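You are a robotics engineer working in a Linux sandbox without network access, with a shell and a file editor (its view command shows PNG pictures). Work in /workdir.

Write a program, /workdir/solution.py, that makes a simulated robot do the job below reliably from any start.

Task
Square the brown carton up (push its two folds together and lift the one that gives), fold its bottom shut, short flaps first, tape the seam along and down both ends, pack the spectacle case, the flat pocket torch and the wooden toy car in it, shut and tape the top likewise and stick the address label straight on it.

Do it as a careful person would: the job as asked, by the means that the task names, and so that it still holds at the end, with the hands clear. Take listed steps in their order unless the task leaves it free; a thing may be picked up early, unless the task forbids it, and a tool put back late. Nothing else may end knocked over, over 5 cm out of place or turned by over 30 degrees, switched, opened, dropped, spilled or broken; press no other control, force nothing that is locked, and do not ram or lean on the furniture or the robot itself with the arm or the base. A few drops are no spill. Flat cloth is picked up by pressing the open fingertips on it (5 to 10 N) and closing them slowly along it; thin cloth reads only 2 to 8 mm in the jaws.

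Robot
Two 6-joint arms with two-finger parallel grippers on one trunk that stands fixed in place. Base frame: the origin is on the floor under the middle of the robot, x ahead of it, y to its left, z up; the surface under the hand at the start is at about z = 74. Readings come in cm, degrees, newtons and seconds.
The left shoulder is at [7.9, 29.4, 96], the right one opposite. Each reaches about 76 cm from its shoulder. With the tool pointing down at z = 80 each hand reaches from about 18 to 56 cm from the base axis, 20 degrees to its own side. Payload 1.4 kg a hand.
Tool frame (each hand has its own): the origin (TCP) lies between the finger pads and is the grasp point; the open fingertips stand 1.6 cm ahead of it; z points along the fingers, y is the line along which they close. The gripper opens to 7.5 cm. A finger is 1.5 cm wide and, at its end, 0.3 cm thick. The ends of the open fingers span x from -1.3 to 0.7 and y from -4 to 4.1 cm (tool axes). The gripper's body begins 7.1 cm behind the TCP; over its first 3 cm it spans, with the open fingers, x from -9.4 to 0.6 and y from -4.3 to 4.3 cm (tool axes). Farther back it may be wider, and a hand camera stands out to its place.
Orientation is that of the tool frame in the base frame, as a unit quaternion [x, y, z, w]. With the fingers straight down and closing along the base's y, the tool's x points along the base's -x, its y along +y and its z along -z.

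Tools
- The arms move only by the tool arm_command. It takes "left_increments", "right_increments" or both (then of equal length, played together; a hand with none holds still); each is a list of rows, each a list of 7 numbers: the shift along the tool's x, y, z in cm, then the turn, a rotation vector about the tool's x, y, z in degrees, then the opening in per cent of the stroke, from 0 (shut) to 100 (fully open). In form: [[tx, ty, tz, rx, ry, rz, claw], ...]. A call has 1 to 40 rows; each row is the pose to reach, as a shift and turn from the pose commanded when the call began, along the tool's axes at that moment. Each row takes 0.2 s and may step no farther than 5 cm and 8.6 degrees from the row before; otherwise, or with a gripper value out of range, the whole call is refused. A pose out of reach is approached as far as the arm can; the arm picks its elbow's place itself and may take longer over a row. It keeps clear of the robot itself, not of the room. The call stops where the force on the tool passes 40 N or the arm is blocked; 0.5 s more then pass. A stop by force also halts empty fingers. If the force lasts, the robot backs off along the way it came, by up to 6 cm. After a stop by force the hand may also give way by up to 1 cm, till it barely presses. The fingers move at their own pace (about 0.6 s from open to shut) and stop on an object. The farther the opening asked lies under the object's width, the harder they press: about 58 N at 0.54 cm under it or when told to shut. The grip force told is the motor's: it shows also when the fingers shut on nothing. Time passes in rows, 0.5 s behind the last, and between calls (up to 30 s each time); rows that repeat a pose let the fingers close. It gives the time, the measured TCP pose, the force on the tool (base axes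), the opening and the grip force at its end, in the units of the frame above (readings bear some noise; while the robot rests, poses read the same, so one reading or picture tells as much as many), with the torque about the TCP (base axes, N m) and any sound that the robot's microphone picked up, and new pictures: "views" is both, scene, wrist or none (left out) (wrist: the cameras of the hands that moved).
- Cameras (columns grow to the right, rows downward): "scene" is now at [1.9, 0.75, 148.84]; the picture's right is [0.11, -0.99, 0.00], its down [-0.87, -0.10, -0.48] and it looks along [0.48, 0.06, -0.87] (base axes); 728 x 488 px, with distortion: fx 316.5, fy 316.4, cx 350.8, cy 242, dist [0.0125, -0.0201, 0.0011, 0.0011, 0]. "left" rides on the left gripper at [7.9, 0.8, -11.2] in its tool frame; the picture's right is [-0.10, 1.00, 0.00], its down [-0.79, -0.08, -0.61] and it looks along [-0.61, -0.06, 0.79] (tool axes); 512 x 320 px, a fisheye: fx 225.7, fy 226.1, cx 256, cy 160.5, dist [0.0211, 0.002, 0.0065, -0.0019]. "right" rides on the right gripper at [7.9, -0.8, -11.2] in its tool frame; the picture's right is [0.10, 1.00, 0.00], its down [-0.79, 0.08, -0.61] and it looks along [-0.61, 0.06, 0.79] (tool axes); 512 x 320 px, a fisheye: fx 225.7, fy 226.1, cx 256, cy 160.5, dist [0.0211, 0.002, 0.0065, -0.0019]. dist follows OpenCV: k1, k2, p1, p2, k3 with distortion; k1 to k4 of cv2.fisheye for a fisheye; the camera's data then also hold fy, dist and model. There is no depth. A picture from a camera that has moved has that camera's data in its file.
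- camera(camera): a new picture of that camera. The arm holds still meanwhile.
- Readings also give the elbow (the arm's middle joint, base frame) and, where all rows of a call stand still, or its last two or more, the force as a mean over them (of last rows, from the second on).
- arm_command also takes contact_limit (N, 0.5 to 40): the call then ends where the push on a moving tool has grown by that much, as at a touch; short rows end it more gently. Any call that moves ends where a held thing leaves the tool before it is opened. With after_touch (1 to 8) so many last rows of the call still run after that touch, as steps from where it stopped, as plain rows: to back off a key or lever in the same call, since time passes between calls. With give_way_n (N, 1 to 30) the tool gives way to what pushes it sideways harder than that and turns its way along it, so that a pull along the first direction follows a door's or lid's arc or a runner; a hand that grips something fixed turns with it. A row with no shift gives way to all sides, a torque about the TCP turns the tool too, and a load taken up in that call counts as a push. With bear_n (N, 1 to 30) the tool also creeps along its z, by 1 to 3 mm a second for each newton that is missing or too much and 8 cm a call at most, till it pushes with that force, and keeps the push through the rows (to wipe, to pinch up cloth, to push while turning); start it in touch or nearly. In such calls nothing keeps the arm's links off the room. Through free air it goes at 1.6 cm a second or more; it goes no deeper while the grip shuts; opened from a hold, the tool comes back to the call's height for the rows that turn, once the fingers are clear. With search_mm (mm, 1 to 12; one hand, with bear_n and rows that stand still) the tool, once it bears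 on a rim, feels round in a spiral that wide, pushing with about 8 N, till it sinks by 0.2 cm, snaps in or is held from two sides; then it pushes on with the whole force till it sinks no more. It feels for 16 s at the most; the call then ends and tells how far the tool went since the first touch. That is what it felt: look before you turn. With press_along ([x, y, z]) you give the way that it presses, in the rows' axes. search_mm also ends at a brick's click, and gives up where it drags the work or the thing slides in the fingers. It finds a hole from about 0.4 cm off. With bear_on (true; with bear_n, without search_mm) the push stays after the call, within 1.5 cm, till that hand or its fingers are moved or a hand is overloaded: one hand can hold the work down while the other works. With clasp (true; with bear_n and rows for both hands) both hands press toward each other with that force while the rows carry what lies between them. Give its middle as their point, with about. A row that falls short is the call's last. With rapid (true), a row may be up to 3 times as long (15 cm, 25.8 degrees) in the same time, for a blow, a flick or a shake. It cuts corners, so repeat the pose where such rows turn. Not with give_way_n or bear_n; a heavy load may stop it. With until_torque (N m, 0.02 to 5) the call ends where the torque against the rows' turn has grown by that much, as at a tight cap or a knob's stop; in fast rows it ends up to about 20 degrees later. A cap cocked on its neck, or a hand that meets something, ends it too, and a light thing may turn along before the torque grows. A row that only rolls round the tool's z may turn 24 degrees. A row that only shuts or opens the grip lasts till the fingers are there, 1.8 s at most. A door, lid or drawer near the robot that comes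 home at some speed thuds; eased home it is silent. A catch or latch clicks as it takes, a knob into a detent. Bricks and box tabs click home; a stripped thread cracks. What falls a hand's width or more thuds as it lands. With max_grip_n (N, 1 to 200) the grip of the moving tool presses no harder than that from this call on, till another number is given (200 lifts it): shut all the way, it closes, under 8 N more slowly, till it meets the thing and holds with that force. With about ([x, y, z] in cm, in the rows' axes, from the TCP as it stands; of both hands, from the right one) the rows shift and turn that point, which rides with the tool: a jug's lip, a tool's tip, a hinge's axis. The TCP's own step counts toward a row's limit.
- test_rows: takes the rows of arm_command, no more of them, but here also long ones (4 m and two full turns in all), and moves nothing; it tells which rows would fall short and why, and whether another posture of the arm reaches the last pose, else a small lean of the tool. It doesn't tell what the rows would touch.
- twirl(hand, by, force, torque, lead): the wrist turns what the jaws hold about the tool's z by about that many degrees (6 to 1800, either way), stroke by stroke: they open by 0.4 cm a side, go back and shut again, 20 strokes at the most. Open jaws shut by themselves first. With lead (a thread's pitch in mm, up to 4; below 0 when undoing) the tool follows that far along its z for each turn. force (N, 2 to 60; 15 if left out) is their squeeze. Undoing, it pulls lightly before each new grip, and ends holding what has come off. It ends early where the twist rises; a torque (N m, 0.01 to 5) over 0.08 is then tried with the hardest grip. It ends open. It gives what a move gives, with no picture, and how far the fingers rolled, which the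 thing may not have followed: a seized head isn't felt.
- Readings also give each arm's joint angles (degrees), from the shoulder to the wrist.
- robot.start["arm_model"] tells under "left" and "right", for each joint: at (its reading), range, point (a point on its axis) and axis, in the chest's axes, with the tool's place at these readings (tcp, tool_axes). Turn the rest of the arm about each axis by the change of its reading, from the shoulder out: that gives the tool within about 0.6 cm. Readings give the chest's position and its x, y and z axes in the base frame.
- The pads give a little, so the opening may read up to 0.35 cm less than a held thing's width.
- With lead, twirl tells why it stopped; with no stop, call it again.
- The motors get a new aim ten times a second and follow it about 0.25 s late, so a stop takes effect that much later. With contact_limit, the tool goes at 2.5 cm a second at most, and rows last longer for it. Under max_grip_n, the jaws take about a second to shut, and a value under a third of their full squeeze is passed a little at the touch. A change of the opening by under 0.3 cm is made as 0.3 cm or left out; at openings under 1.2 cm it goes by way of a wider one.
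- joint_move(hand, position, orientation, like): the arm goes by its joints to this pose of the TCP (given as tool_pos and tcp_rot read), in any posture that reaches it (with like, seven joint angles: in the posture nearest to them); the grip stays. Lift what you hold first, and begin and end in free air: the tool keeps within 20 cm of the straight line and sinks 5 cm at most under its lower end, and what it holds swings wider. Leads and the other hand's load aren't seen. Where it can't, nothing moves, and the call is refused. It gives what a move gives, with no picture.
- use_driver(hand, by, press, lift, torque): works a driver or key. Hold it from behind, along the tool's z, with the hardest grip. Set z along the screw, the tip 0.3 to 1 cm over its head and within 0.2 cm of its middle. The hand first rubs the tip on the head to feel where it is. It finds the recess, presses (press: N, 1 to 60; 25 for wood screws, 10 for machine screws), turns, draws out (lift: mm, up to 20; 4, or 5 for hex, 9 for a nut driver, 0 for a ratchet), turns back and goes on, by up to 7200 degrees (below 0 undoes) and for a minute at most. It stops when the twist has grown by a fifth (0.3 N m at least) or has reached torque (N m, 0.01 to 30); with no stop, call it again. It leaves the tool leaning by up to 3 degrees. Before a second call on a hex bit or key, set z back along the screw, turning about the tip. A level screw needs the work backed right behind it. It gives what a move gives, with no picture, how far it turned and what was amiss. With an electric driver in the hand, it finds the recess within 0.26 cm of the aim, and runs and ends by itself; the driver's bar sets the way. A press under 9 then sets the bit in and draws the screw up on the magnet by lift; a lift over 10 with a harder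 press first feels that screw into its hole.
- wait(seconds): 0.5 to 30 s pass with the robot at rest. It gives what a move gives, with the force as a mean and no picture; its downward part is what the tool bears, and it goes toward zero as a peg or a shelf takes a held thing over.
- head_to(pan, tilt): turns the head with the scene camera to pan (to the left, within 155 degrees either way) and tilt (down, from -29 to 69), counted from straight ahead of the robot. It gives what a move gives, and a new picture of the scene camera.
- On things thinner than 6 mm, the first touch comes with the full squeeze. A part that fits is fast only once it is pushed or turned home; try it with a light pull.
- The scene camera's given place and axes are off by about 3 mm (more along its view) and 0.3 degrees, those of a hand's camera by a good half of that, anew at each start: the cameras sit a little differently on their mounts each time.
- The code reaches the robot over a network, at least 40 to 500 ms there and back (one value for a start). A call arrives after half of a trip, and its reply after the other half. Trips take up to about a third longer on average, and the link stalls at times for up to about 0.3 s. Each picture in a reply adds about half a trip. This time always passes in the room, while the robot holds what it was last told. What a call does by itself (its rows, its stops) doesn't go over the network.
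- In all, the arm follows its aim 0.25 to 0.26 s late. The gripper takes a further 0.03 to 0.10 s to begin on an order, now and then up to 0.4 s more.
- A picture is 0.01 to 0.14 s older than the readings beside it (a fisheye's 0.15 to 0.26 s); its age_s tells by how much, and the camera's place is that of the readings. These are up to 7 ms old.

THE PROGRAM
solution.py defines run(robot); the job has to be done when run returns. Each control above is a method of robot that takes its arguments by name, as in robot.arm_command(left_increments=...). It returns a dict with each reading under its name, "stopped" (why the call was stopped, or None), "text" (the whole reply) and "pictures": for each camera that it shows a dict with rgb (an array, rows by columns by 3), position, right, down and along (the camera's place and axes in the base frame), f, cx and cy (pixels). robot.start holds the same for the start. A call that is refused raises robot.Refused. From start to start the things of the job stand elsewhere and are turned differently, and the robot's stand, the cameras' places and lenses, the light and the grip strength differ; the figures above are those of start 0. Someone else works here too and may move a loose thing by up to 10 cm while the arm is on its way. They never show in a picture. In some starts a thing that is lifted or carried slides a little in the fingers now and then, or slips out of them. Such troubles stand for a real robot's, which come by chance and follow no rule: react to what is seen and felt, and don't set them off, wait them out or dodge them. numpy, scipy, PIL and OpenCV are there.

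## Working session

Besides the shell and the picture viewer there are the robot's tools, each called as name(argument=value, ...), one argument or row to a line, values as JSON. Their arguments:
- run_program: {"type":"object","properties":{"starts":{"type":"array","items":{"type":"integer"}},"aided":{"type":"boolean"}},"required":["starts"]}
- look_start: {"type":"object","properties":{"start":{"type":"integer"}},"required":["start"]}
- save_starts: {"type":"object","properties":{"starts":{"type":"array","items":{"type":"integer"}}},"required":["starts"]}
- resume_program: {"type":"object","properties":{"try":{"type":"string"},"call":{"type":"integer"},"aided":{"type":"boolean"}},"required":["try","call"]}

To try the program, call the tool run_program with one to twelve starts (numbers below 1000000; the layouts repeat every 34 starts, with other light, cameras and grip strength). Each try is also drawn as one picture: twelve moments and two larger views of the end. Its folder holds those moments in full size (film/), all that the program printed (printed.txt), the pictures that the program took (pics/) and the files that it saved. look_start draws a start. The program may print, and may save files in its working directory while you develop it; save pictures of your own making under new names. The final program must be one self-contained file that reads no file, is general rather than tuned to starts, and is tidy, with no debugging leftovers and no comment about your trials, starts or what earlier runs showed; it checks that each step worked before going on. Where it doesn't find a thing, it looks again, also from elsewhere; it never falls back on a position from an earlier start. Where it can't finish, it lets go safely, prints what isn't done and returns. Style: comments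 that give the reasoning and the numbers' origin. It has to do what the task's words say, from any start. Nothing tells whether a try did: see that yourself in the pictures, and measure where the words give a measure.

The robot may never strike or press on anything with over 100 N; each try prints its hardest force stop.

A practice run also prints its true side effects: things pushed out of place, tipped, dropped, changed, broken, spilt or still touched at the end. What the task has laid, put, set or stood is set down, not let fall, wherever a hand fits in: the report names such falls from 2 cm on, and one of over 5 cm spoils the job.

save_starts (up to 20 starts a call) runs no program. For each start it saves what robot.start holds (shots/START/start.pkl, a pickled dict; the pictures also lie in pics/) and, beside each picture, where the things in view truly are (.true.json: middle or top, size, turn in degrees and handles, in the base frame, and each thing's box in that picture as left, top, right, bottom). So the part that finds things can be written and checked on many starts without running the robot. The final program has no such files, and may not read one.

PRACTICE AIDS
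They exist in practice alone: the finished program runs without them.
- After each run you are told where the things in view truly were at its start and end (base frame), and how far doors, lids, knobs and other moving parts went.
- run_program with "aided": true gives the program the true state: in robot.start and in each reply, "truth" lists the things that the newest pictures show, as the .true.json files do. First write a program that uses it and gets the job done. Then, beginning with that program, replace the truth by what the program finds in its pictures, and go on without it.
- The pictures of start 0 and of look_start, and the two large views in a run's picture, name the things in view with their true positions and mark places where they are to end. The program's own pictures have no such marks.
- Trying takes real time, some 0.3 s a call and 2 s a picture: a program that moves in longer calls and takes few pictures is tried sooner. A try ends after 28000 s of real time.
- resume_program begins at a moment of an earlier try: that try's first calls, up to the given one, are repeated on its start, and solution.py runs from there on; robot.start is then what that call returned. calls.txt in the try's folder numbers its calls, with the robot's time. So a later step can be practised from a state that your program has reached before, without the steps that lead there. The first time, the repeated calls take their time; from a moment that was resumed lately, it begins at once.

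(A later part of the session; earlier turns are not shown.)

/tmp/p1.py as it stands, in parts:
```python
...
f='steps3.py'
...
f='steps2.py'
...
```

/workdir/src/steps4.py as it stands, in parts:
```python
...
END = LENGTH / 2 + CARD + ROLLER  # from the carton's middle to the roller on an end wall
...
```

```bash
cd /workdir && ls && wc -l src/*.py
```

```text
__pycache__
build
last
pics
py
runs
shots
show
solution.py
src
start0
tools
view
   309 src/arms.py
    38 src/base0.py
   132 src/dbg.py
   135 src/dev.py
    22 src/e1.py
    39 src/e10.py
    50 src/e11.py
    48 src/e12.py
    58 src/e13.py
    36 src/e14.py
    45 src/e15.py
    53 src/e16.py
    57 src/e17.py
    50 src/e18.py
    47 src/e19.py
    12 src/e2.py
    54 src/e20.py
    38 src/e21.py
    47 src/e22.py
    64 src/e23.py
    59 src/e24.py
    49 src/e25.py
    40 src/e26.py
    29 src/e3.py
     4 src/e30.py
     8 src/e31.py
     5 src/e32.py
     5 src/e33.py
     6 src/e34.py
    25 src/e35.py
    20 src/e4.py
     7 src/e40.py
     9 src/e41.py
    34 src/e42.py
     3 src/e43.py
     8 src/e44.py
     4 src/e45.py
     3 src/e46.py
    12 src/e47.py
    26 src/e5.py
    29 src/e6.py
    17 src/e7.py
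    21 src/e8.py
    30 src/e9.py
   233 src/geo.py
   176 src/model.py
   250 src/see.py
   142 src/steps1.py
   241 src/steps2.py
   421 src/steps3.py
   326 src/steps4.py
   183 src/steps5.py
   109 src/steps6.py
    34 src/x.py
  3902 total
```

```bash
cd /workdir && cat src/dbg.py && cat src/e40.py && cat tools/dry.py
```

```text
import pickle, json, time, os, sys, itertools, traceback
np.set_printoptions(precision=1, suppress=True, linewidth=170)
VERBOSE=False; DRY=False; TRUTH={}; LOG=[]; KEEP={}; RESUME=None; JOB=[]
def snapshot(s): return pickle.dumps(({k:v for k,v in vars(s).items() if k not in('robot','now')},KEEP)) if False else pickle.dumps((plain({k:v for k,v in vars(s).items() if k not in('robot','now','random')}),plain(KEEP)))
def plain(v):
    if isinstance(v,Block): return ('#B',v.T,v.half*2)
    if isinstance(v,Carton): return ('#C',v.T,v.shear,v.upper,v.lower)
    if isinstance(v,dict): return {k:plain(x) for k,x in v.items()}
    if isinstance(v,list): return [plain(x) for x in v]
    return v
def unplain(v):
    if isinstance(v,tuple) and v and isinstance(v[0],str) and v[0] in('#B','#C'): return (Block if v[0]=='#B' else Carton)(*v[1:])
    if isinstance(v,dict): return {k:unplain(x) for k,x in v.items()}
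    if isinstance(v,list): return [unplain(x) for x in v]
    return v
_note=Arms.note
def note(s,r):
    if r.get('truth') and (r.get('pictures') or {}).get('scene') is not None:
        for k in [k for k,v in TRUTH.items() if 'now' in v]: del TRUTH[k]
    for t in r.get('truth') or []: TRUTH[t['name'].replace('brown carton ','')]=t
    LOG.append({k:v for k,v in r.items() if k!='pictures'})
    if 'heard:' in r.get('text',''):
        heard=r['text'].split('heard:')[1].split('\n')[0].strip()
        if heard.replace('rip','').strip(', ') not in('','nothing'): print('   heard',len(LOG)-1,heard[:60])
    return _note(s,r)
Arms.note=note
def mark(tag):
    s=JOB[0]; LOG[-1]['job']=snapshot(s); LOG[-1]['known']=dict(TRUTH); LOG[-1]['tag']=tag
    print(f"== {tag} #{len(LOG)-1} t{s.now['t']:.0f} cpu{time.process_time():.0f}")
_play=Arms.play
def play(s,paths,**k):
    for h,p in paths.items():
        m=min(solve(h,T)[1] for T in p)
        if m<-1: print('  !! margin',len(LOG),h,round(m,1),solve(h,min(p,key=lambda T:solve(h,T)[1]))[0].round(),[f.name for f in traceback.extract_stack() if f.name not in('play','glide','move','jaws','follow','travel','settle')][-1])
    try: _play(s,paths,**k)
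    finally:
        r=s.now; LOG[-1]['job']=snapshot(s)
        notes=[l for l in r['text'].split('\n') if l and not any(l.startswith(w) for w in('t:','left_','right_','chest','head pan','left joints allow','right joints allow','stops so far','heard'))]
        for h,p in paths.items():
            M=s.at(h); LOG[-1][h+'_cmd']=p[-1]
            if VERBOSE or r['stopped'] or notes: print(f"#{len(LOG)-1} t{r['t']:.0f} {h[0]}",M[:3,3].round(1),'e',(M[:3,3]-p[-1][:3,3]).round(1),round(gap(M,p[-1])[1]),'F',s.force(h).round(),'w',s.width(h),(r['stopped'] or '')[:90],' | '.join(notes)[:140])
Arms.play=play
_init=Job.__init__
def init(s,robot):
    _init(s,robot); JOB[:]=[s]
    if RESUME:
        import base64,zlib
        R=pickle.loads(zlib.decompress(base64.b64decode(RESUME))); TRUTH.update(R['truth'])
        j,k=pickle.loads(R['job']); vars(s).update(unplain(j)); KEEP.update(unplain(k))
    LOG[-1].update(job=snapshot(s),known=dict(TRUTH))
Job.__init__=init
WHY={}
def why(s,hand,way,opening=None,skip=(),work=None,mates=None,**k):
    out=[]; held=len(s.load[hand])
    for i,(T,w) in enumerate(zip(way,np.broadcast_to(opening,len(way)))):
        q,m=solve(hand,T); j=np.minimum(q-Q_LO,Q_HI-q); out.append((m/5,i,'q%d=%d'%(j.argmin(),q[j.argmin()]) if j.min()<=m+1e-6 else 'reach'))
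        b=s.shape(hand,q,w); rest=np.delete(b[held:],FINGER_ENDS,0); ids=np.delete(np.arange(len(b)-held),FINGER_ENDS)
        for n,ks in s.blocks.items():
            if n not in skip: out.append((room(b,ks),i,n))
        out.append((own_room(hand,b),i,'own')); out.append((2.5*((rest[:,2]-rest[:,3]).min()-TABLE),i,'table'))
        for n,blk in enumerate(work[i] if work else()):
            d=blk.distance(rest[:,:3])-rest[:,3]; out.append((2.5*d.min(),i,'work%d/ball%d'%(n,ids[d.argmin()])))
        if mates: out.append((between(b,mates[i]),i,'mate'))
    return '%s %s@%d=%.1f'%(hand[0],*min(out)[:0:-1],min(out)[0])
_choose=Arms.choose
def choose(s,hand,make,choices,cost=None,enough=3.0,**k):
    p=_choose(s,hand,make,choices,cost,enough,**k)
    if p.way: WHY[id(p.way)]=(p.way,why(s,hand,p.way,**k))
    return p
Arms.choose=choose
_feasible=feasible
def feasible(plan,what,least=-1.0):
    ways=plan.way.values() if isinstance(plan.way,dict) else [plan.way]
    if isinstance(plan.way,np.ndarray): return (print('  plan',round(float(plan.score),1),what,'()',plan.choice[0],plan.way[:2,3]) if VERBOSE or DRY or plan.score<0 or KEEP.get('plans') else 0) or _feasible(plan,what,least)
    if VERBOSE or DRY or plan.score<0 or KEEP.get('plans'): print('  plan',round(float(plan.score),1),what,tuple(plan.choice.values()) if isinstance(plan.choice,dict) else plan.choice,*[WHY.get(id(w),'--')[1] for w in ways])
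    return _feasible(plan,what,least)
def state(tag=''):
    t=TRUTH; c=t.get('brown carton',{})
    g=lambda k:round(t[k]['now']) if k in t else '-'
    if c: print('   TRUTH',tag,c.get('centre'),c.get('yaw'),c.get('tilt'),'walls',*[g(k+' wall') for k in('left','back','right')],'bot',*[g(k+' bottom flap') for k in('left','right','front','back')],'top',*[g(k+' top flap') for k in('left','right','front','back')])
def see(job,tag=''):
    if not DRY: job.look(); state(tag)
_see=Job.see_carton
def see_carton(s,guess,*a,**k):
    K=_see(s,guess,*a,**k); c=TRUTH.get('brown carton')
    if K is None: print('   carton not seen')
    elif c:
        e=min([K.side(i)[0]+.17*K.side(i)[2]-c['centre'] for i in(1,3)],key=np.linalg.norm); w=[TRUTH[n]['now'] for n in('left wall','right wall') if n in TRUTH]
        print('   seen',K.middle,round(bearing(K.seam)),round(K.shear),'moved',(K.middle-guess.middle)[:2],'err',e,round(wrap(bearing(K.seam)-c['yaw'],180)),'true shear',w[:1],'tilt',c['tilt'])
    return K
Job.see_carton=see_carton
def traced(f,n):
    def g(job,*a,**k):
        r=f(job,*a,**k)
        if KEEP.get('plans'): see(job)
        mark('moved '+a[0] if n.startswith('move_') else n+' '+a[0] if n=='pack_good' else n); return r
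    return g
for _n in 'bend_short_flap iron_short_flap spread_near_flap hold_short_flaps finish_long_flap draw_tape move_good move_gun slide_carton square_up stand_up set_square shut_end tape_seam lay_over turn_over pack_good lay_label stick_label press_long_flaps'.split():
    if _n in globals(): globals()[_n]=traced(globals()[_n],_n)
TRACE=False
def true_roller(job,seam):
    if DRY or TRACE<2: return ''
    job.look(); g=TRUTH.get('blue tape gun'); G=job.at('right')@inv(TAPING_GRIP); d=vec(*g['centre'])-apply(G,[-14.15,5,0]); return vec(d@seam.way,d@cross(seam.way,Z),d[2])
def true_label(job):
    l,c=TRUTH.get('address label'),TRUTH.get('brown carton')
    return l and c and 'true yaw %.0f'%wrap(l['yaw']-c['yaw'],90)+' tilt %d z'%l['tilt']+str(l.get('foot_top_z'))
def dry_patch():
    def roller(s,job):
        p=(job.aim['right']@inv(TAPING_GRIP))[:3,3]-s.top; a,z=p@s.way,p[2]
        return (END,-1) if a>10 and z>0 else (a,1.2) if z>1.3 or abs(a)<10 and z>0 else (END*np.sign(a),z)
    Squeeze.slack=lambda s:-1.2; Seam.roller=roller; _d=draw_tape; Sight0=type('S',(),dict(mask=lambda s,*a:np.zeros((2,2),bool),draw=lambda s,*a:np.ones((2,2)))); _l=Job.look; Job.look=lambda s,*a,**k:(_l(s,*a,**k),Sight0())[1]
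    Job.review=lambda s,sight:True; globals().update(flap_left_up=lambda job:0,see_label=lambda job,place:place); globals().update(shows_inside=lambda job,name:True,tape_shows=lambda job:True,draw_tape=lambda job:_d(job) or True)
def finish():
    pickle.dump(LOG,open('log.pkl','wb')); print(' '*2600)
def run(robot):
    job=Job(robot)
    try: main(job)
    except Exception as e:
        print('FAILED',repr(e),[f'{f.name}:{f.lineno}' for f in traceback.extract_tb(e.__traceback__)[2:] if f.name not in('g','repeated','feasible','play','glide','move')]); KEEP['failed']=repr(e)
    if not DRY: job.call('head_to',pan=150,tilt=-20); finish()
def probe(job,tag=''):
    see(job,tag)
    for h in HANDS: print('      ',h[0],'tip',job.tip(h),'lag',job.tip(h)-apply(job.aim[h],TIP),'F',job.force(h).round())

_follow=Squeeze.follow
def follow(s,stages,**k):
    if not KEEP.get('probe') or DRY or len(stages)<3 or stages[0][0]>stages[-1][0]: return _follow(s,stages,**k)
    for st in stages:
        _follow(s,[st],**k); j=s.job; j.look(); c=TRUTH['brown carton']; w=[TRUTH[n]['now'] for n in('left wall','right wall') if n in TRUTH]
        print('     cmd',st[0],round(st[1]),'true',w[:1],'tilt',c['tilt'],'z',c['centre'][2],'slack %.1f'%s.slack(),*[(j.tip(h)[2]-s.unloaded(h)[2]).round(1) for h in HANDS],*[j.force(h)[1:].round() for h in HANDS])
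Squeeze.follow=follow
def main(job):
    KEEP['label']=1; KEEP['pics']=1
    job.search(*KINDS); job.bench=choose_bench(job); mark('survey')
    square_up(job); job.park('right'); stand_up(job); set_square(job); ready_gun(job)
    shut_end(job); tape_seam(job); turn_over(job)
    pack(job)
    shut_end(job); tape_seam(job); stick_label(job); return_gun(job); mark('done')
# offline run of solution.py with a perfect robot and perception: ./py tools/dry.py [-v] layouts...
import sys,pickle,glob,os,copy,time,io,contextlib,numpy as np
from scipy.spatial.transform import Rotation as Rot
F=pickle.load(open('/workdir/view/found.pkl','rb')); src=open('/workdir/solution.py').read()
st0=pickle.load(open(glob.glob('/workdir/runs/040_start0/log.pkl')[0],'rb'))[0]
NAMES={'carton':'brown carton','tape gun':'blue tape gun','leaflet':'carton leaflet','label':'address label'}
def one(n):
    g={}; exec(src,g); g['DRY']=True; g['VERBOSE']='-vv' in sys.argv
    class R:
        class Refused(Exception): pass
        def __init__(s): s.s={k:v for k,v in st0.items() if k not in('pictures','truth')}; s.s['text']=''; s.s['stopped']=None; s.start=dict(s.s); s.calls=0
        def arm_command(s,**k):
            job=g['JOB'][0]; s.calls+=1
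            for h in('left','right'):
                rows=k.get(h+'_increments')
                if rows:
                    r=rows[-1]; T=job.aim[h]@g['pose'](r[:3],g['from_rotvec'](r[3:6])); m=len(rows); last=np.eye(4)
                    for row in rows:
                        M=g['pose'](row[:3],g['from_rotvec'](row[3:6])); d,a=g['gap'](last,M); last=M; assert d<=5 and a<=8.6,(d,a)
                    s.s[h+'_tool_pos']=list(T[:3,3]); s.s[h+'_tcp_rot']=list(Rot.from_matrix(T[:3,:3]).as_quat())
                    f=sys._getframe(); w=.3
                    while f:
                        if f.f_code.co_name=='take': w=sum(f.f_locals['widths'])/2
                        f=f.f_back
                    s.s[h+'_grip_width']=r[6]*.075 if r[6] else (s.s[h+'_grip_width'] if len(job.load[h]) else w)
            s.s['t']+=m*.2+.8; return dict(s.s)
        def __getattr__(s,n): return lambda **k:dict(s.s)
    J=g['Job']; slid=[]; _sl=g['slide_carton']
    g['slide_carton']=lambda job,goal:(_sl(job,goal),slid.append(goal))
    def look(s,*a,**k): s.outline=F[n]['outline']; s.robot.calls+=1
    def find(s,name,sight):
        if name not in s.places: s.put(name,slid[-1] if name=='carton' and slid else F[n][NAMES.get(name,name)])
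        return True
    def see_carton(s,guess,*a,**k):
        if k.get('shear')==23:
            if not opened: return None
            guess=g['on_its_side'](s.places['carton'],46)
        s.put_carton(guess); return guess
    opened=[]; _oc=g['open_carton']; g['open_carton']=lambda job,goal,*a:(opened.append((job.places['carton'],goal)),_oc(job,goal,*a))
    J.look,J.find,J.see_carton=look,find,see_carton
    if 'dry_patch' in g: g['dry_patch']()
    r=R(); out=io.StringIO(); t=time.time()
    with contextlib.redirect_stdout(out): g['run'](r)
    lines=out.getvalue().split('\n')
    if not any(a.startswith('-v') for a in sys.argv):
        lim=float(os.environ.get('LIM',0.3))
        lines=[l for l in lines if l.startswith(('FAILED','  !!')) or l.startswith('  plan') and float(l.split()[1])<lim]
    b=g['JOB'][0].bench
    return f"{n}: t{r.s['t']:.0f} calls {r.calls} cpu {time.time()-t:.0f} bench {b[0,3]:.0f} {b[1,3]:.0f} {g['bearing'](b[:3,0]):.0f} moves {out.getvalue().count('== moved')}"+''.join(f" slid {T[0,3]:.0f} {T[1,3]:.0f} {g['bearing'](T[:3,0]):.0f}" for T in slid)+''.join(' open %d %d %d'%(A[0,3],A[1,3],g['bearing'](A[:3,0]))+(' -> %d %d %d'%(B[0,3],B[1,3],g['bearing'](B[:3,0])) if g['differ'](A,B,.1,1) else '') for A,B in opened)+''.join('\n   '+l.strip()[:170] for l in lines if l.strip())
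os.chdir('/tmp')
ns=[int(a) for a in sys.argv[1:] if a[0]!='-'] or range(34)
from multiprocessing import Pool
import re,collections
agg=collections.OrderedDict(); heads=[]
with Pool(2) as p:
    for n,o in zip(ns,p.imap(one,ns)):
        if any(a.startswith('-v') for a in sys.argv): print(o,flush=True); continue
        L=o.split('\n'); heads.append(re.sub(r' calls \d+| bench| t\d+','',L[0]))
        for l in L[1:]:
            l=l.strip()
            if l.startswith('plan'): w=l.split(); key=' '.join(w[2:]).split(' (')[0]+' '+' '.join(re.findall(r'[lr] [a-zA-Z0-9/ =-]+@\d+',l.split(')')[-1])); key=re.sub(r'=-?\d+','',key); v=w[1]
            elif l.startswith('!!'): w=l.split(); key='margin '+w[3]+' '+w[-1]; v=w[4]
            else: key=l.split(" ['")[0][:90]+' '+l.split(" ['")[-1][-50:]; v=''
            agg.setdefault(key,[]).append(f'{n}:{v}' if v else str(n))
if '-h' in sys.argv: print(' | '.join(heads))
for k,v in agg.items(): print(k,'=>',' '.join(v[:8]),f'(+{len(v)-8})' if len(v)>8 else '')
```

```bash
cd /workdir && cat src/steps4.py
```

```text
# ---------------------------------------------------------------- shutting an end
LONG_REST = 41  # where the long flaps spring back to
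KEPT = 0.57  # the share of a bend that a crease keeps if it has lasted 10 s


def iron(p, azimuth, steeper=0):
    """Finger ends at p, pointing down so far that the fingers' slanted edge lies level for 11 cm behind them."""
    return pointing(p, 54 + steeper, azimuth, 180)


@again_if_missed
def bend_short_flap(job, k):
    """Takes a short flap by its edge and bends it in as far as the hand fits between the long flaps.

    A push could not begin this: the finger ends slide on the flaps from about 8 degrees on, and the soft tube shears away.
    """
    carton = job.carton

    def way(last, *choice):
        held = [carton.hinge(k, share * last) @ pinch(*choice, reach=7.2) for share in (0, 0.3, 0.55, 0.8, 1)]
        return [shifted(held[0], 4.5 * Z)] + held

    plan = feasible(job.choose("right", way, [(55, 50, 45), (-3, -1.5, 0, 1.5, 3), range(-50, 51, 10), (1, -1)], enough=2.0,
                               opening=[OPEN] * 2 + [0.4] * 4, skip=["carton"], work=[carton.but(shear=90).blocks(held=k)] * 6,
                               cost=lambda last, along, slant, flip: 0.1 * (55 - last) + 0.004 * abs(slant)), "bend a short flap")
    grasp_flap(job, "right", OPEN, plan.way[:2])
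    job.move("right", *plan.way[2:], step=1.2, turn=4)
    job.call("wait", seconds=10)
    job.move("right", *plan.way[4:2:-1], step=1.2, turn=5)
    job.put_carton(carton.folded(k, KEPT * plan.choice[0]))
    off_flap(job, "right", k)


@again_if_missed
def iron_short_flap(job, k, last):
    """Presses straight down on the bent flap's edge, which needs no second hand. Down between the walls, the
    flap squares the tube. The finger ends point to the right flap's crease, so that one can be pressed past level."""
    carton, first = job.carton.but(shear=90), job.carton.upper[k]
    # The flap's angle, how far the finger ends are past its edge and over it, and the force.
    stages = [(first, 3.8, 2.5, 0), (first, 3.8, -0.4, 0), (50, 3.5, -0.4, 3), (70, 2.8, -0.4, 5), (88, 2.2 + k, -0.4, 6)]
    tips = [carton.on_flap(k, angle, FLAP) + past * carton.seam + up * Z for angle, past, up, _ in stages]
    tips.append(carton.on_flap(k, last, 6.2) if k == 0 else tips[-1])

    def way(swing, steeper):
        return [iron(p, bearing(carton.seam) + swing, steeper * share) for p, share in zip(tips, (0, 0, 0, 0, 0.3, 1))]

    plan = feasible(job.choose("right", way, [(0, -8, 8), (5, 10) if k else (12, 18)], opening=0, skip=["carton"],
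                               work=[carton.blocks(held=k)] * 6, cost=lambda swing, _: 0.05 * abs(swing)), "press a short flap")
    arrive(job, "right", 0, plan.way[0])
    job.move("right", *[loaded("right", job.ahead("right", T), (-stage[3] * Z, apply(T, TIP)))
                        for T, stage in zip(plan.way[1:], stages[1:] + stages[-1:])], step=1.2)
    job.call("wait", seconds=10)
    job.move("right", *plan.way[4::-1], step=1.5)
    job.put_carton(carton.folded(k, KEPT * last))


@again_if_missed
def pinch_long_flap(job, k):
    """Takes a long flap near its left end, from along its crease, and gives the hand's pose for any angle of it."""
    carton, toward = job.carton, (1 if k == 1 else -1)
    first = carton.upper[k]

    def held(angle, slant, flip):
        return carton.hinge(k, angle) @ pinch(8.7 * toward, -slant * toward, flip, 5.5)

    def way(*choice):
        return [drawn_back(held(first, *choice), 5.5)] + [held(angle, *choice) for angle in (first, 30, 62, 78)]

    shut = carton.folded(0, 90).folded(2, 90)
    work = [shut.blocks()] * 2 + [shut.blocks(held=k)] * 2 + [[]]
    plan = feasible(job.choose("left", way, [(90, 80, 70, 60, 50), (1, -1)], opening=[5, 5, 1, 1, 1], skip=["carton"],
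                               work=work, mates=[job.body("right")] * 5, cost=lambda slant, flip: 0.1 * (90 - slant)),
                    "take a long flap", -2)
    grasp_flap(job, "left", 5.5, plan.way[:2])
    return lambda angle: held(angle, *plan.choice)


def spread_near_flap(job):
    """The right hand bends its flap out of the way and leaves it."""
    grip = inv(job.carton.hinge(3)) @ job.aim["right"]
    job.move("right", *[job.carton.hinge(3, SPREAD * share) @ grip for share in (0.5, 1)], step=1.2, turn=5, hold=8)
    job.put_carton(job.carton.folded(3, 0.45 * SPREAD))
    job.move("right", job.carton.hinge(3) @ grip, step=1.2, turn=5)
    off_flap(job, "right", 3)


def hold_short_flaps(job, held):
    """Lays the slanted edge of the right hand's fingers across both short flaps and presses them level.

    Left as they spring back, they would jam the first long flap.
    """
    carton = job.carton
    level = carton.middle + (HEIGHT / 2 - 0.1) * Z

    def way(swing, lean, aside):
        edge = level - aside * carton.across
        forward = heading(bearing(carton.seam) + swing)
        T = turned(iron(edge + 5.6 * forward, bearing(forward)), carton.seam, lean, edge)
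        # The left flap stands higher, and the heel of the fingers must not come down in front of its edge.
        return [shifted(T, up * Z - back * forward) for up, back in ((11, 2), (5.5, 2), (3.7, 0), (0, 0))]

    work = [carton.blocks()] + [carton.folded(0, 120).folded(2, 120).folded(1, a).blocks() for a in (0, 0, 20)]
    plan = feasible(job.choose("right", way, [(0, 8, 16), (0, 10, 20), (0, 1, 2, 3)], opening=0, skip=["carton"], work=work,
                               mates=job.shapes("left", [held(32)] * 4), cost=lambda swing, lean, aside: 0.02 * (swing + lean)),
                    "hold the short flaps")
    job.opening["right"] = 0
    job.travel("right", plan.way[0])
    *down, low = [job.ahead("right", T) for T in plan.way[1:]]
    job.move("right", *down, loaded("right", low, (-7 * Z, level)), step=1.2, hold=2)
    return plan.way[0]


def finish_long_flap(job, k, held, start):
    """Folds as far as the finger under the flap allows, and waits there: a crease keeps more of a bend that lasts."""
    job.move("left", *[held(a) for a in np.linspace(start, 79, 6)[1:]], step=1.2, turn=4)
    job.call("wait", seconds=10)
    job.move("left", held(60), held(LONG_REST), step=1.2, turn=5)
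    job.put_carton(job.carton.folded(k, LONG_REST))
    steer(job, "left")
    job.jaws("left", 3)
    job.move("left", drawn_back(job.aim["left"], 6), step=1.5)
    see_again(job)


def flap_left_up(job):
    """1 if the far long flap stands up, which leaves the dark inside in view. -1 if the near one does, which then
    juts out beyond the carton's end. Else 0."""
    carton, sight = see_again(job), job.look()
    body, card = sight.draw(carton.panels()) > 0, sight.mask("card")
    inside = sight.draw([prism(carton.T @ pose(2.2 * Y), oblong(6.5, 3.4), *[HEIGHT / 2 + CARD] * 2)]) > 0
    inside &= ~sight.behind(job.body("left"), 0.2)
    dark = sight.light < np.percentile(sight.light[card & body], 80) - 1.0
    beyond = sight.draw([apply(carton.hinge(3, 48), [[x, 0, z] for x in (0, LENGTH / 2) for z in (0, FLAP)])]) > 0
    beyond &= ~grown(body, 4)
    if TRACE: print("   dark", (dark & inside).sum(), inside.sum(), "jut", (card & beyond).sum(), beyond.sum())
    return 1 if (dark & inside).sum() > 0.25 * inside.sum() else -int((card & beyond).sum() > 0.4 * beyond.sum())


@again_if_missed
def press_long_flaps(job):
    """Presses the long flaps down with a finger on each, near their left ends, and stays there.

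    The open fingers span only a centimetre more than the gap between the flaps, of which the far one stands farther out.
    If they miss one, the other is pressed for long enough to stay in, and the hand comes again more to that side.
    """
    aside = 0.4
    for _ in range(4):
        carton = job.carton
        shut = carton.but(upper=None)
        top = carton.middle + (HEIGHT / 2 + CARD) * Z - 7 * carton.seam + aside * carton.across
        plan = feasible(job.choose("left", lambda pitch: [pointing(top + up * Z, pitch, bearing(carton.seam)) for up in (7.5, 0)],
                                   [(25, 35, 45, 55)], cost=lambda pitch: 0.02 * abs(pitch - 38), opening=OPEN, skip=["carton"],
                                   work=[carton.blocks(), shut.blocks()]), "press the long flaps")
        arrive(job, "left", OPEN, plan.way[0])
        job.settle({"left": plan.way[0]}, turn=True)
        low = job.ahead("left", plan.way[1])
        job.move("left", low, loaded("left", low, (-16 * Z, top)), step=1, hold=2)
        # Nearer to the seam the fingers have more lever on the flaps.
        job.opening["left"] = 3.5
        job.move("left", loaded("left", shifted(low, -aside * carton.across), (-14 * Z, top)), hold=4)
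        job.put_carton(shut)
        side = flap_left_up(job)
        if not side and job.tip("left")[2] < top[2] + 1.6:
            return
        job.call("wait", seconds=8)
        job.move("left", low, plan.way[0], step=1.5)
        job.put_carton(job.carton.but(upper=carton.upper))
        see_again(job)
        aside += 1.1 * side
    raise Failed("the long flaps do not go down")


def shut_end(job):
    """Short flaps, then long flaps."""
    # The goods leave room for a flap to go 16 degrees past level.
    for k, last in ((0, 106 if job.carton.lower is None else 115), (2, 88)):
        bend_short_flap(job, k)
        see_again(job, 8)
        iron_short_flap(job, k, last)
        see_again(job)
    take_near_flap(job, [at_bench(job, job.carton, 90)])
    steer(job, "right")
    held = pinch_long_flap(job, 1)
    spread_near_flap(job)
    see_again(job)
    above = hold_short_flaps(job, held)
    job.move("left", held(15), held(32), step=1.2, turn=4)
    job.move("right", above, step=2)
    job.put_carton(job.carton.folded(0, 88).folded(2, 88))
    job.park("right")
    finish_long_flap(job, 1, held, 32)
    finish_long_flap(job, 3, pinch_long_flap(job, 3), job.carton.upper[3])
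    job.park("left")


# ---------------------------------------------------------------- taping
END = LENGTH / 2 + CARD + ROLLER  # from the carton's middle to the roller on an end wall
TAIL = 5.0  # the tape goes this far down the ends, as on the leaflet


class Seam:
    """The roller's place is given by how far it is along the seam, from the middle toward the left end, and how high
    over the top. The gun hangs nose down and leans back by so many degrees."""

    def __init__(self, carton):
        self.top, self.way = carton.middle + (HEIGHT / 2 + CARD) * Z - 0.5 * carton.across, -carton.seam

    def hand(self, along, height, lean, forward=0.0, down=0.0):
        """The command for that pose of the gun, with these pushes (N) at the roller."""
        nose = self.way * sin(lean) - Z * cos(lean)
        G = pose(self.top + along * self.way + height * Z, frame(cross(Z, self.way), x=nose))
        return loaded("right", G @ TAPING_GRIP, (forward * self.way - down * Z, G[:3, 3]), (GUN_WEIGHT * Z, apply(G, GUN_MIDDLE)))

    def roller(self, job):
        p = (job.at("right") @ inv(TAPING_GRIP))[:3, 3] - self.top
        return p @ self.way, p[2]


def pin_plan(job, seam, lean):
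    """The left finger ends on the far long flap, clear of the gun's way over the left half."""
    run = [(1, ROLLER, -10), (5, ROLLER, -25), (8, ROLLER, lean), (END + 3, 0, lean), (END + 2, -TAIL, lean), (END + 5, -TAIL, lean + 20)]
    mates = job.shapes("right", [seam.hand(*stage) for stage in run])
    carton = job.carton

    def way(along, pitch, azimuth, roll):
        return [pointing(seam.top + along * seam.way + 6 * carton.across, pitch, azimuth, roll)] * len(run)

    return feasible(job.choose("left", way, [(-2, 2, 4, 6, 9), (20, 27, 35), range(-125, -39, 15), (0, -45, 45, -90, 90)],
                               cost=lambda along, pitch, azimuth, roll: 0.003 * abs(roll) + 0.02 * abs(along - 3) + 0.04 * (35 - pitch), opening=0,
                               skip=["carton"], work=[carton.blocks()] * len(run), mates=mates), "hold the carton for the tape", -2)


def draw_tape(job):
    """Up the right end, along the seam and down the left end, where the blade cuts the tape.

    Tells whether it sounded like one strip: the tape rips as it is laid and snaps where a strip ends.
    """
    seam = Seam(job.carton)
    stages = [(8, ROLLER), (END, -1), (END, -TAIL)]
    lean = next((a for a in (-52, -49, -46) if all(solve("right", seam.hand(*s, a, -2.5))[1] > 3 for s in stages)), -44)
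    pin = pin_plan(job, seam, lean).way[0]

    def go(*stages, step=0.6, **options):
        job.move("right", *[seam.hand(*stage) for stage in stages], step=step, turn=3, **options)
        return seam.roller(job)

    # The wrist gives 1.4 cm a newton along the seam, so a push finds the wall wherever it exactly is. The tape
    # needs about 3 N to stick.
    job.travel("right", seam.hand(-END - 5, -TAIL - 0.5, 8), step=2.5, turn=5)
    job.heard.clear()
    wall = go((-END, -TAIL - 0.5, 8, 3), step=1, hold=2)[0]
    wall = go((wall, -TAIL - 0.5, 8, 4), hold=1)[0]
    go((wall, -2, 8, 4))
    begun = "rip" in job.heard
    for height in np.arange(-1.6, 3.7, 0.4):
        if go((wall, height, 8, 3.5))[0] > wall + 1.5:
            break
    else:
        raise Failed("the roller did not get over the carton's edge")
    # The strip ends if the roller goes on for more than about 3 cm round the edge without pressing.
    level = go((wall + 1.8, height, 8, 0, 5), hold=2)[1]
    level = go((wall + 4, level, 6, 0, 5))[1]
    if KEEP.get("pics"): job.look()
    level = go((-4, level, -3, 0, 5))[1]
    if KEEP.get("pics"): job.look()
    level = go((1, level, -10, 0, 5))[1]
    if KEEP.get("pics"): job.look()
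    # Half the seam holds the flaps, so the left hand can make way.
    job.move("left", shifted(job.at("left"), 2 * Z + 2 * seam.way), shifted(job.at("left"), 5 * Z + 6 * seam.way))
    job.opening["left"] = 0
    job.travel("left", shifted(pin, 4 * Z))
    job.move("left", loaded("left", job.ahead("left", pin), (-14 * Z, apply(pin, TIP))), step=1, hold=2)
    # On its open flaps the carton sways with the finger, which strays by about a centimetre as it takes the load.
    job.settle({"left": pin}, 0.2, (1, 1, 0))
    if KEEP.get("pics"): job.look()
    # The roller is up to 2 cm from where it reads, and that changes with the lean. So the gun takes the lean for
    # the end wall while it still feels the top.
    end = END + np.clip(wall + END, -1.5, 1.5)
    for along, tilt in ((4, -24), (6, -38), (7.5, lean)):
        level = go((end - END + along, level, tilt, 0, 5))[1]
        if KEEP.get("pics"): job.look()
    under = level - ROLLER
    for along in np.arange(end - 3, END + 5, 0.8):
        end, height = go((along, level, lean, 0, 5.5), step=0.4)
        if height < level - 1:
            break
    else:
        raise Failed("the roller did not get to the carton's edge")
    end = go((end, under - 1, lean), (end - 2.5, under - 1, lean, -3), hold=2)[0]
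    go((end, under - 0.7, lean, -4.5), hold=2)
    go((end, under - TAIL, lean, -4))
    whole = begun and "snap" not in job.heard
    job.heard.clear()
    for tilt in range(lean + 8, -5, 6):
        go((end, under - TAIL, tilt, -3.5))
        if "snap" in job.heard:
            break
    go((end + 6, under - TAIL, tilt), (end + 6, 6, tilt / 2), step=1.5)
    job.move("left", shifted(job.at("left"), 5 * Z))
    return whole and "snap" in job.heard


def tape_shows(job):
    """Whether the head sees tape on every centimetre of the seam and of the first 3 cm down the left end."""
    carton, sight = job.carton, job.look()
    top = carton.middle + (HEIGHT / 2 + CARD) * Z
    spots = [top + along * carton.seam for along in range(-10, 11)]
    spots += [top - (LENGTH / 2 + CARD) * carton.seam - down * Z for down in (0, 1, 2, 3)]
    px = sight.project([[p + aside * carton.across for aside in (-1, 0, 1)] for p in spots]).round().astype(int)
    return bool(sight.mask("tape")[px[..., 1], px[..., 0]].any(1).all())


def tape_seam(job):
    """Tapes the folded end while the left hand holds it shut, and goes over it again if the strip has a gap."""
    for _ in range(3):
        take_gun(job, lambda place: TAPING_GRIP)
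        press_long_flaps(job)
        whole = draw_tape(job)
        set_down(job, "tape gun", "right", TAPING_GRIP, job.gun_spot)
        job.park("left")
        see_again(job)
        if whole and tape_shows(job):
            return
    raise Failed("the tape does not cover the seam")
```

```bash
cd /workdir && ./py - <<'E' 2>/dev/null || python3 - <<'E2'
E
exec(open('/workdir/tools/ed.py').read())
E2
cat py build show; cat tools/ed.py; python3 - <<'E'
import re
s=open('/workdir/src/dbg.py').read()
old="return (END,-1) if a>10 and z>0 else (a,1.2) if z>1.3 or abs(a)<10 and z>0 else (END*np.sign(a),z)"
new="n=sys._getframe(2).f_lineno; f=sys._getframe(1).f_locals['stages'][-1]; a,z=f[0],f[1]\n        return (END,-1) if a>END-.5 and z>0 else (a+2*(a<-10),1.2) if z>1.1 else (END*np.sign(a),z)"
assert old in s
open('/workdir/src/dbg.py','w').write(s.replace(old,new))
E
./build e40 && LIM=0.3 ./py tools/dry.py -h 0 3
```

```text
#!/bin/bash
cd /workdir; PYTHONPATH=/workdir/tools:$PYTHONPATH exec python3 "$@"
#!/bin/bash
# ./build e9 [RUN CALL] -> dev solution (with the commanded state of that moment)
cd /workdir; (cat src/geo.py src/model.py src/arms.py src/see.py $(ls src/steps*.py 2>/dev/null) src/dbg.py src/$1.py; [ -n "$2" ] && python3 tools/resume.py $2 "$3") > solution.py; python3 -m py_compile solution.py
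#!/bin/bash
# ./show RUN(prefix) [width] [lines]
for d in /workdir/runs/$1*; do echo "## $(basename $d)"; grep -v '^ *$' $d/printed.txt | cut -c1-${2:-170} | tail -${3:-40}; done
def edit(p,*pairs):
    p='/workdir/src/'+p; s=open(p).read()
    for a,b in zip(pairs[::2],pairs[1::2]):
        assert s.count(a)==1,(p,s.count(a),a)
        s=s.replace(a,b)
    open(p,'w').write(s)
def swap(p,first,after,new):
    """replace from the line starting with first up to the one starting with after"""
    p='/workdir/src/'+p; s=open(p).read(); i=s.index(first); j=s.index(after,i+1) if after else len(s)
    open(p,'w').write(s[:i]+new+s[j:])
0: cpu 18 46 -23 -57 moves 5 open 37 -19 -89 -> 41 -30 -119 | 3: cpu 19 46 -23 -57 moves 4 open 46 -24 -89 -> 41 -30 -119
hold the carton for the tape l mate@3 => 0:-0.6 0:-0.3 3:-0.6 3:-0.3 
take a long flap l work3/ball12@3 => 0:-0.2 3:-0.2 
```

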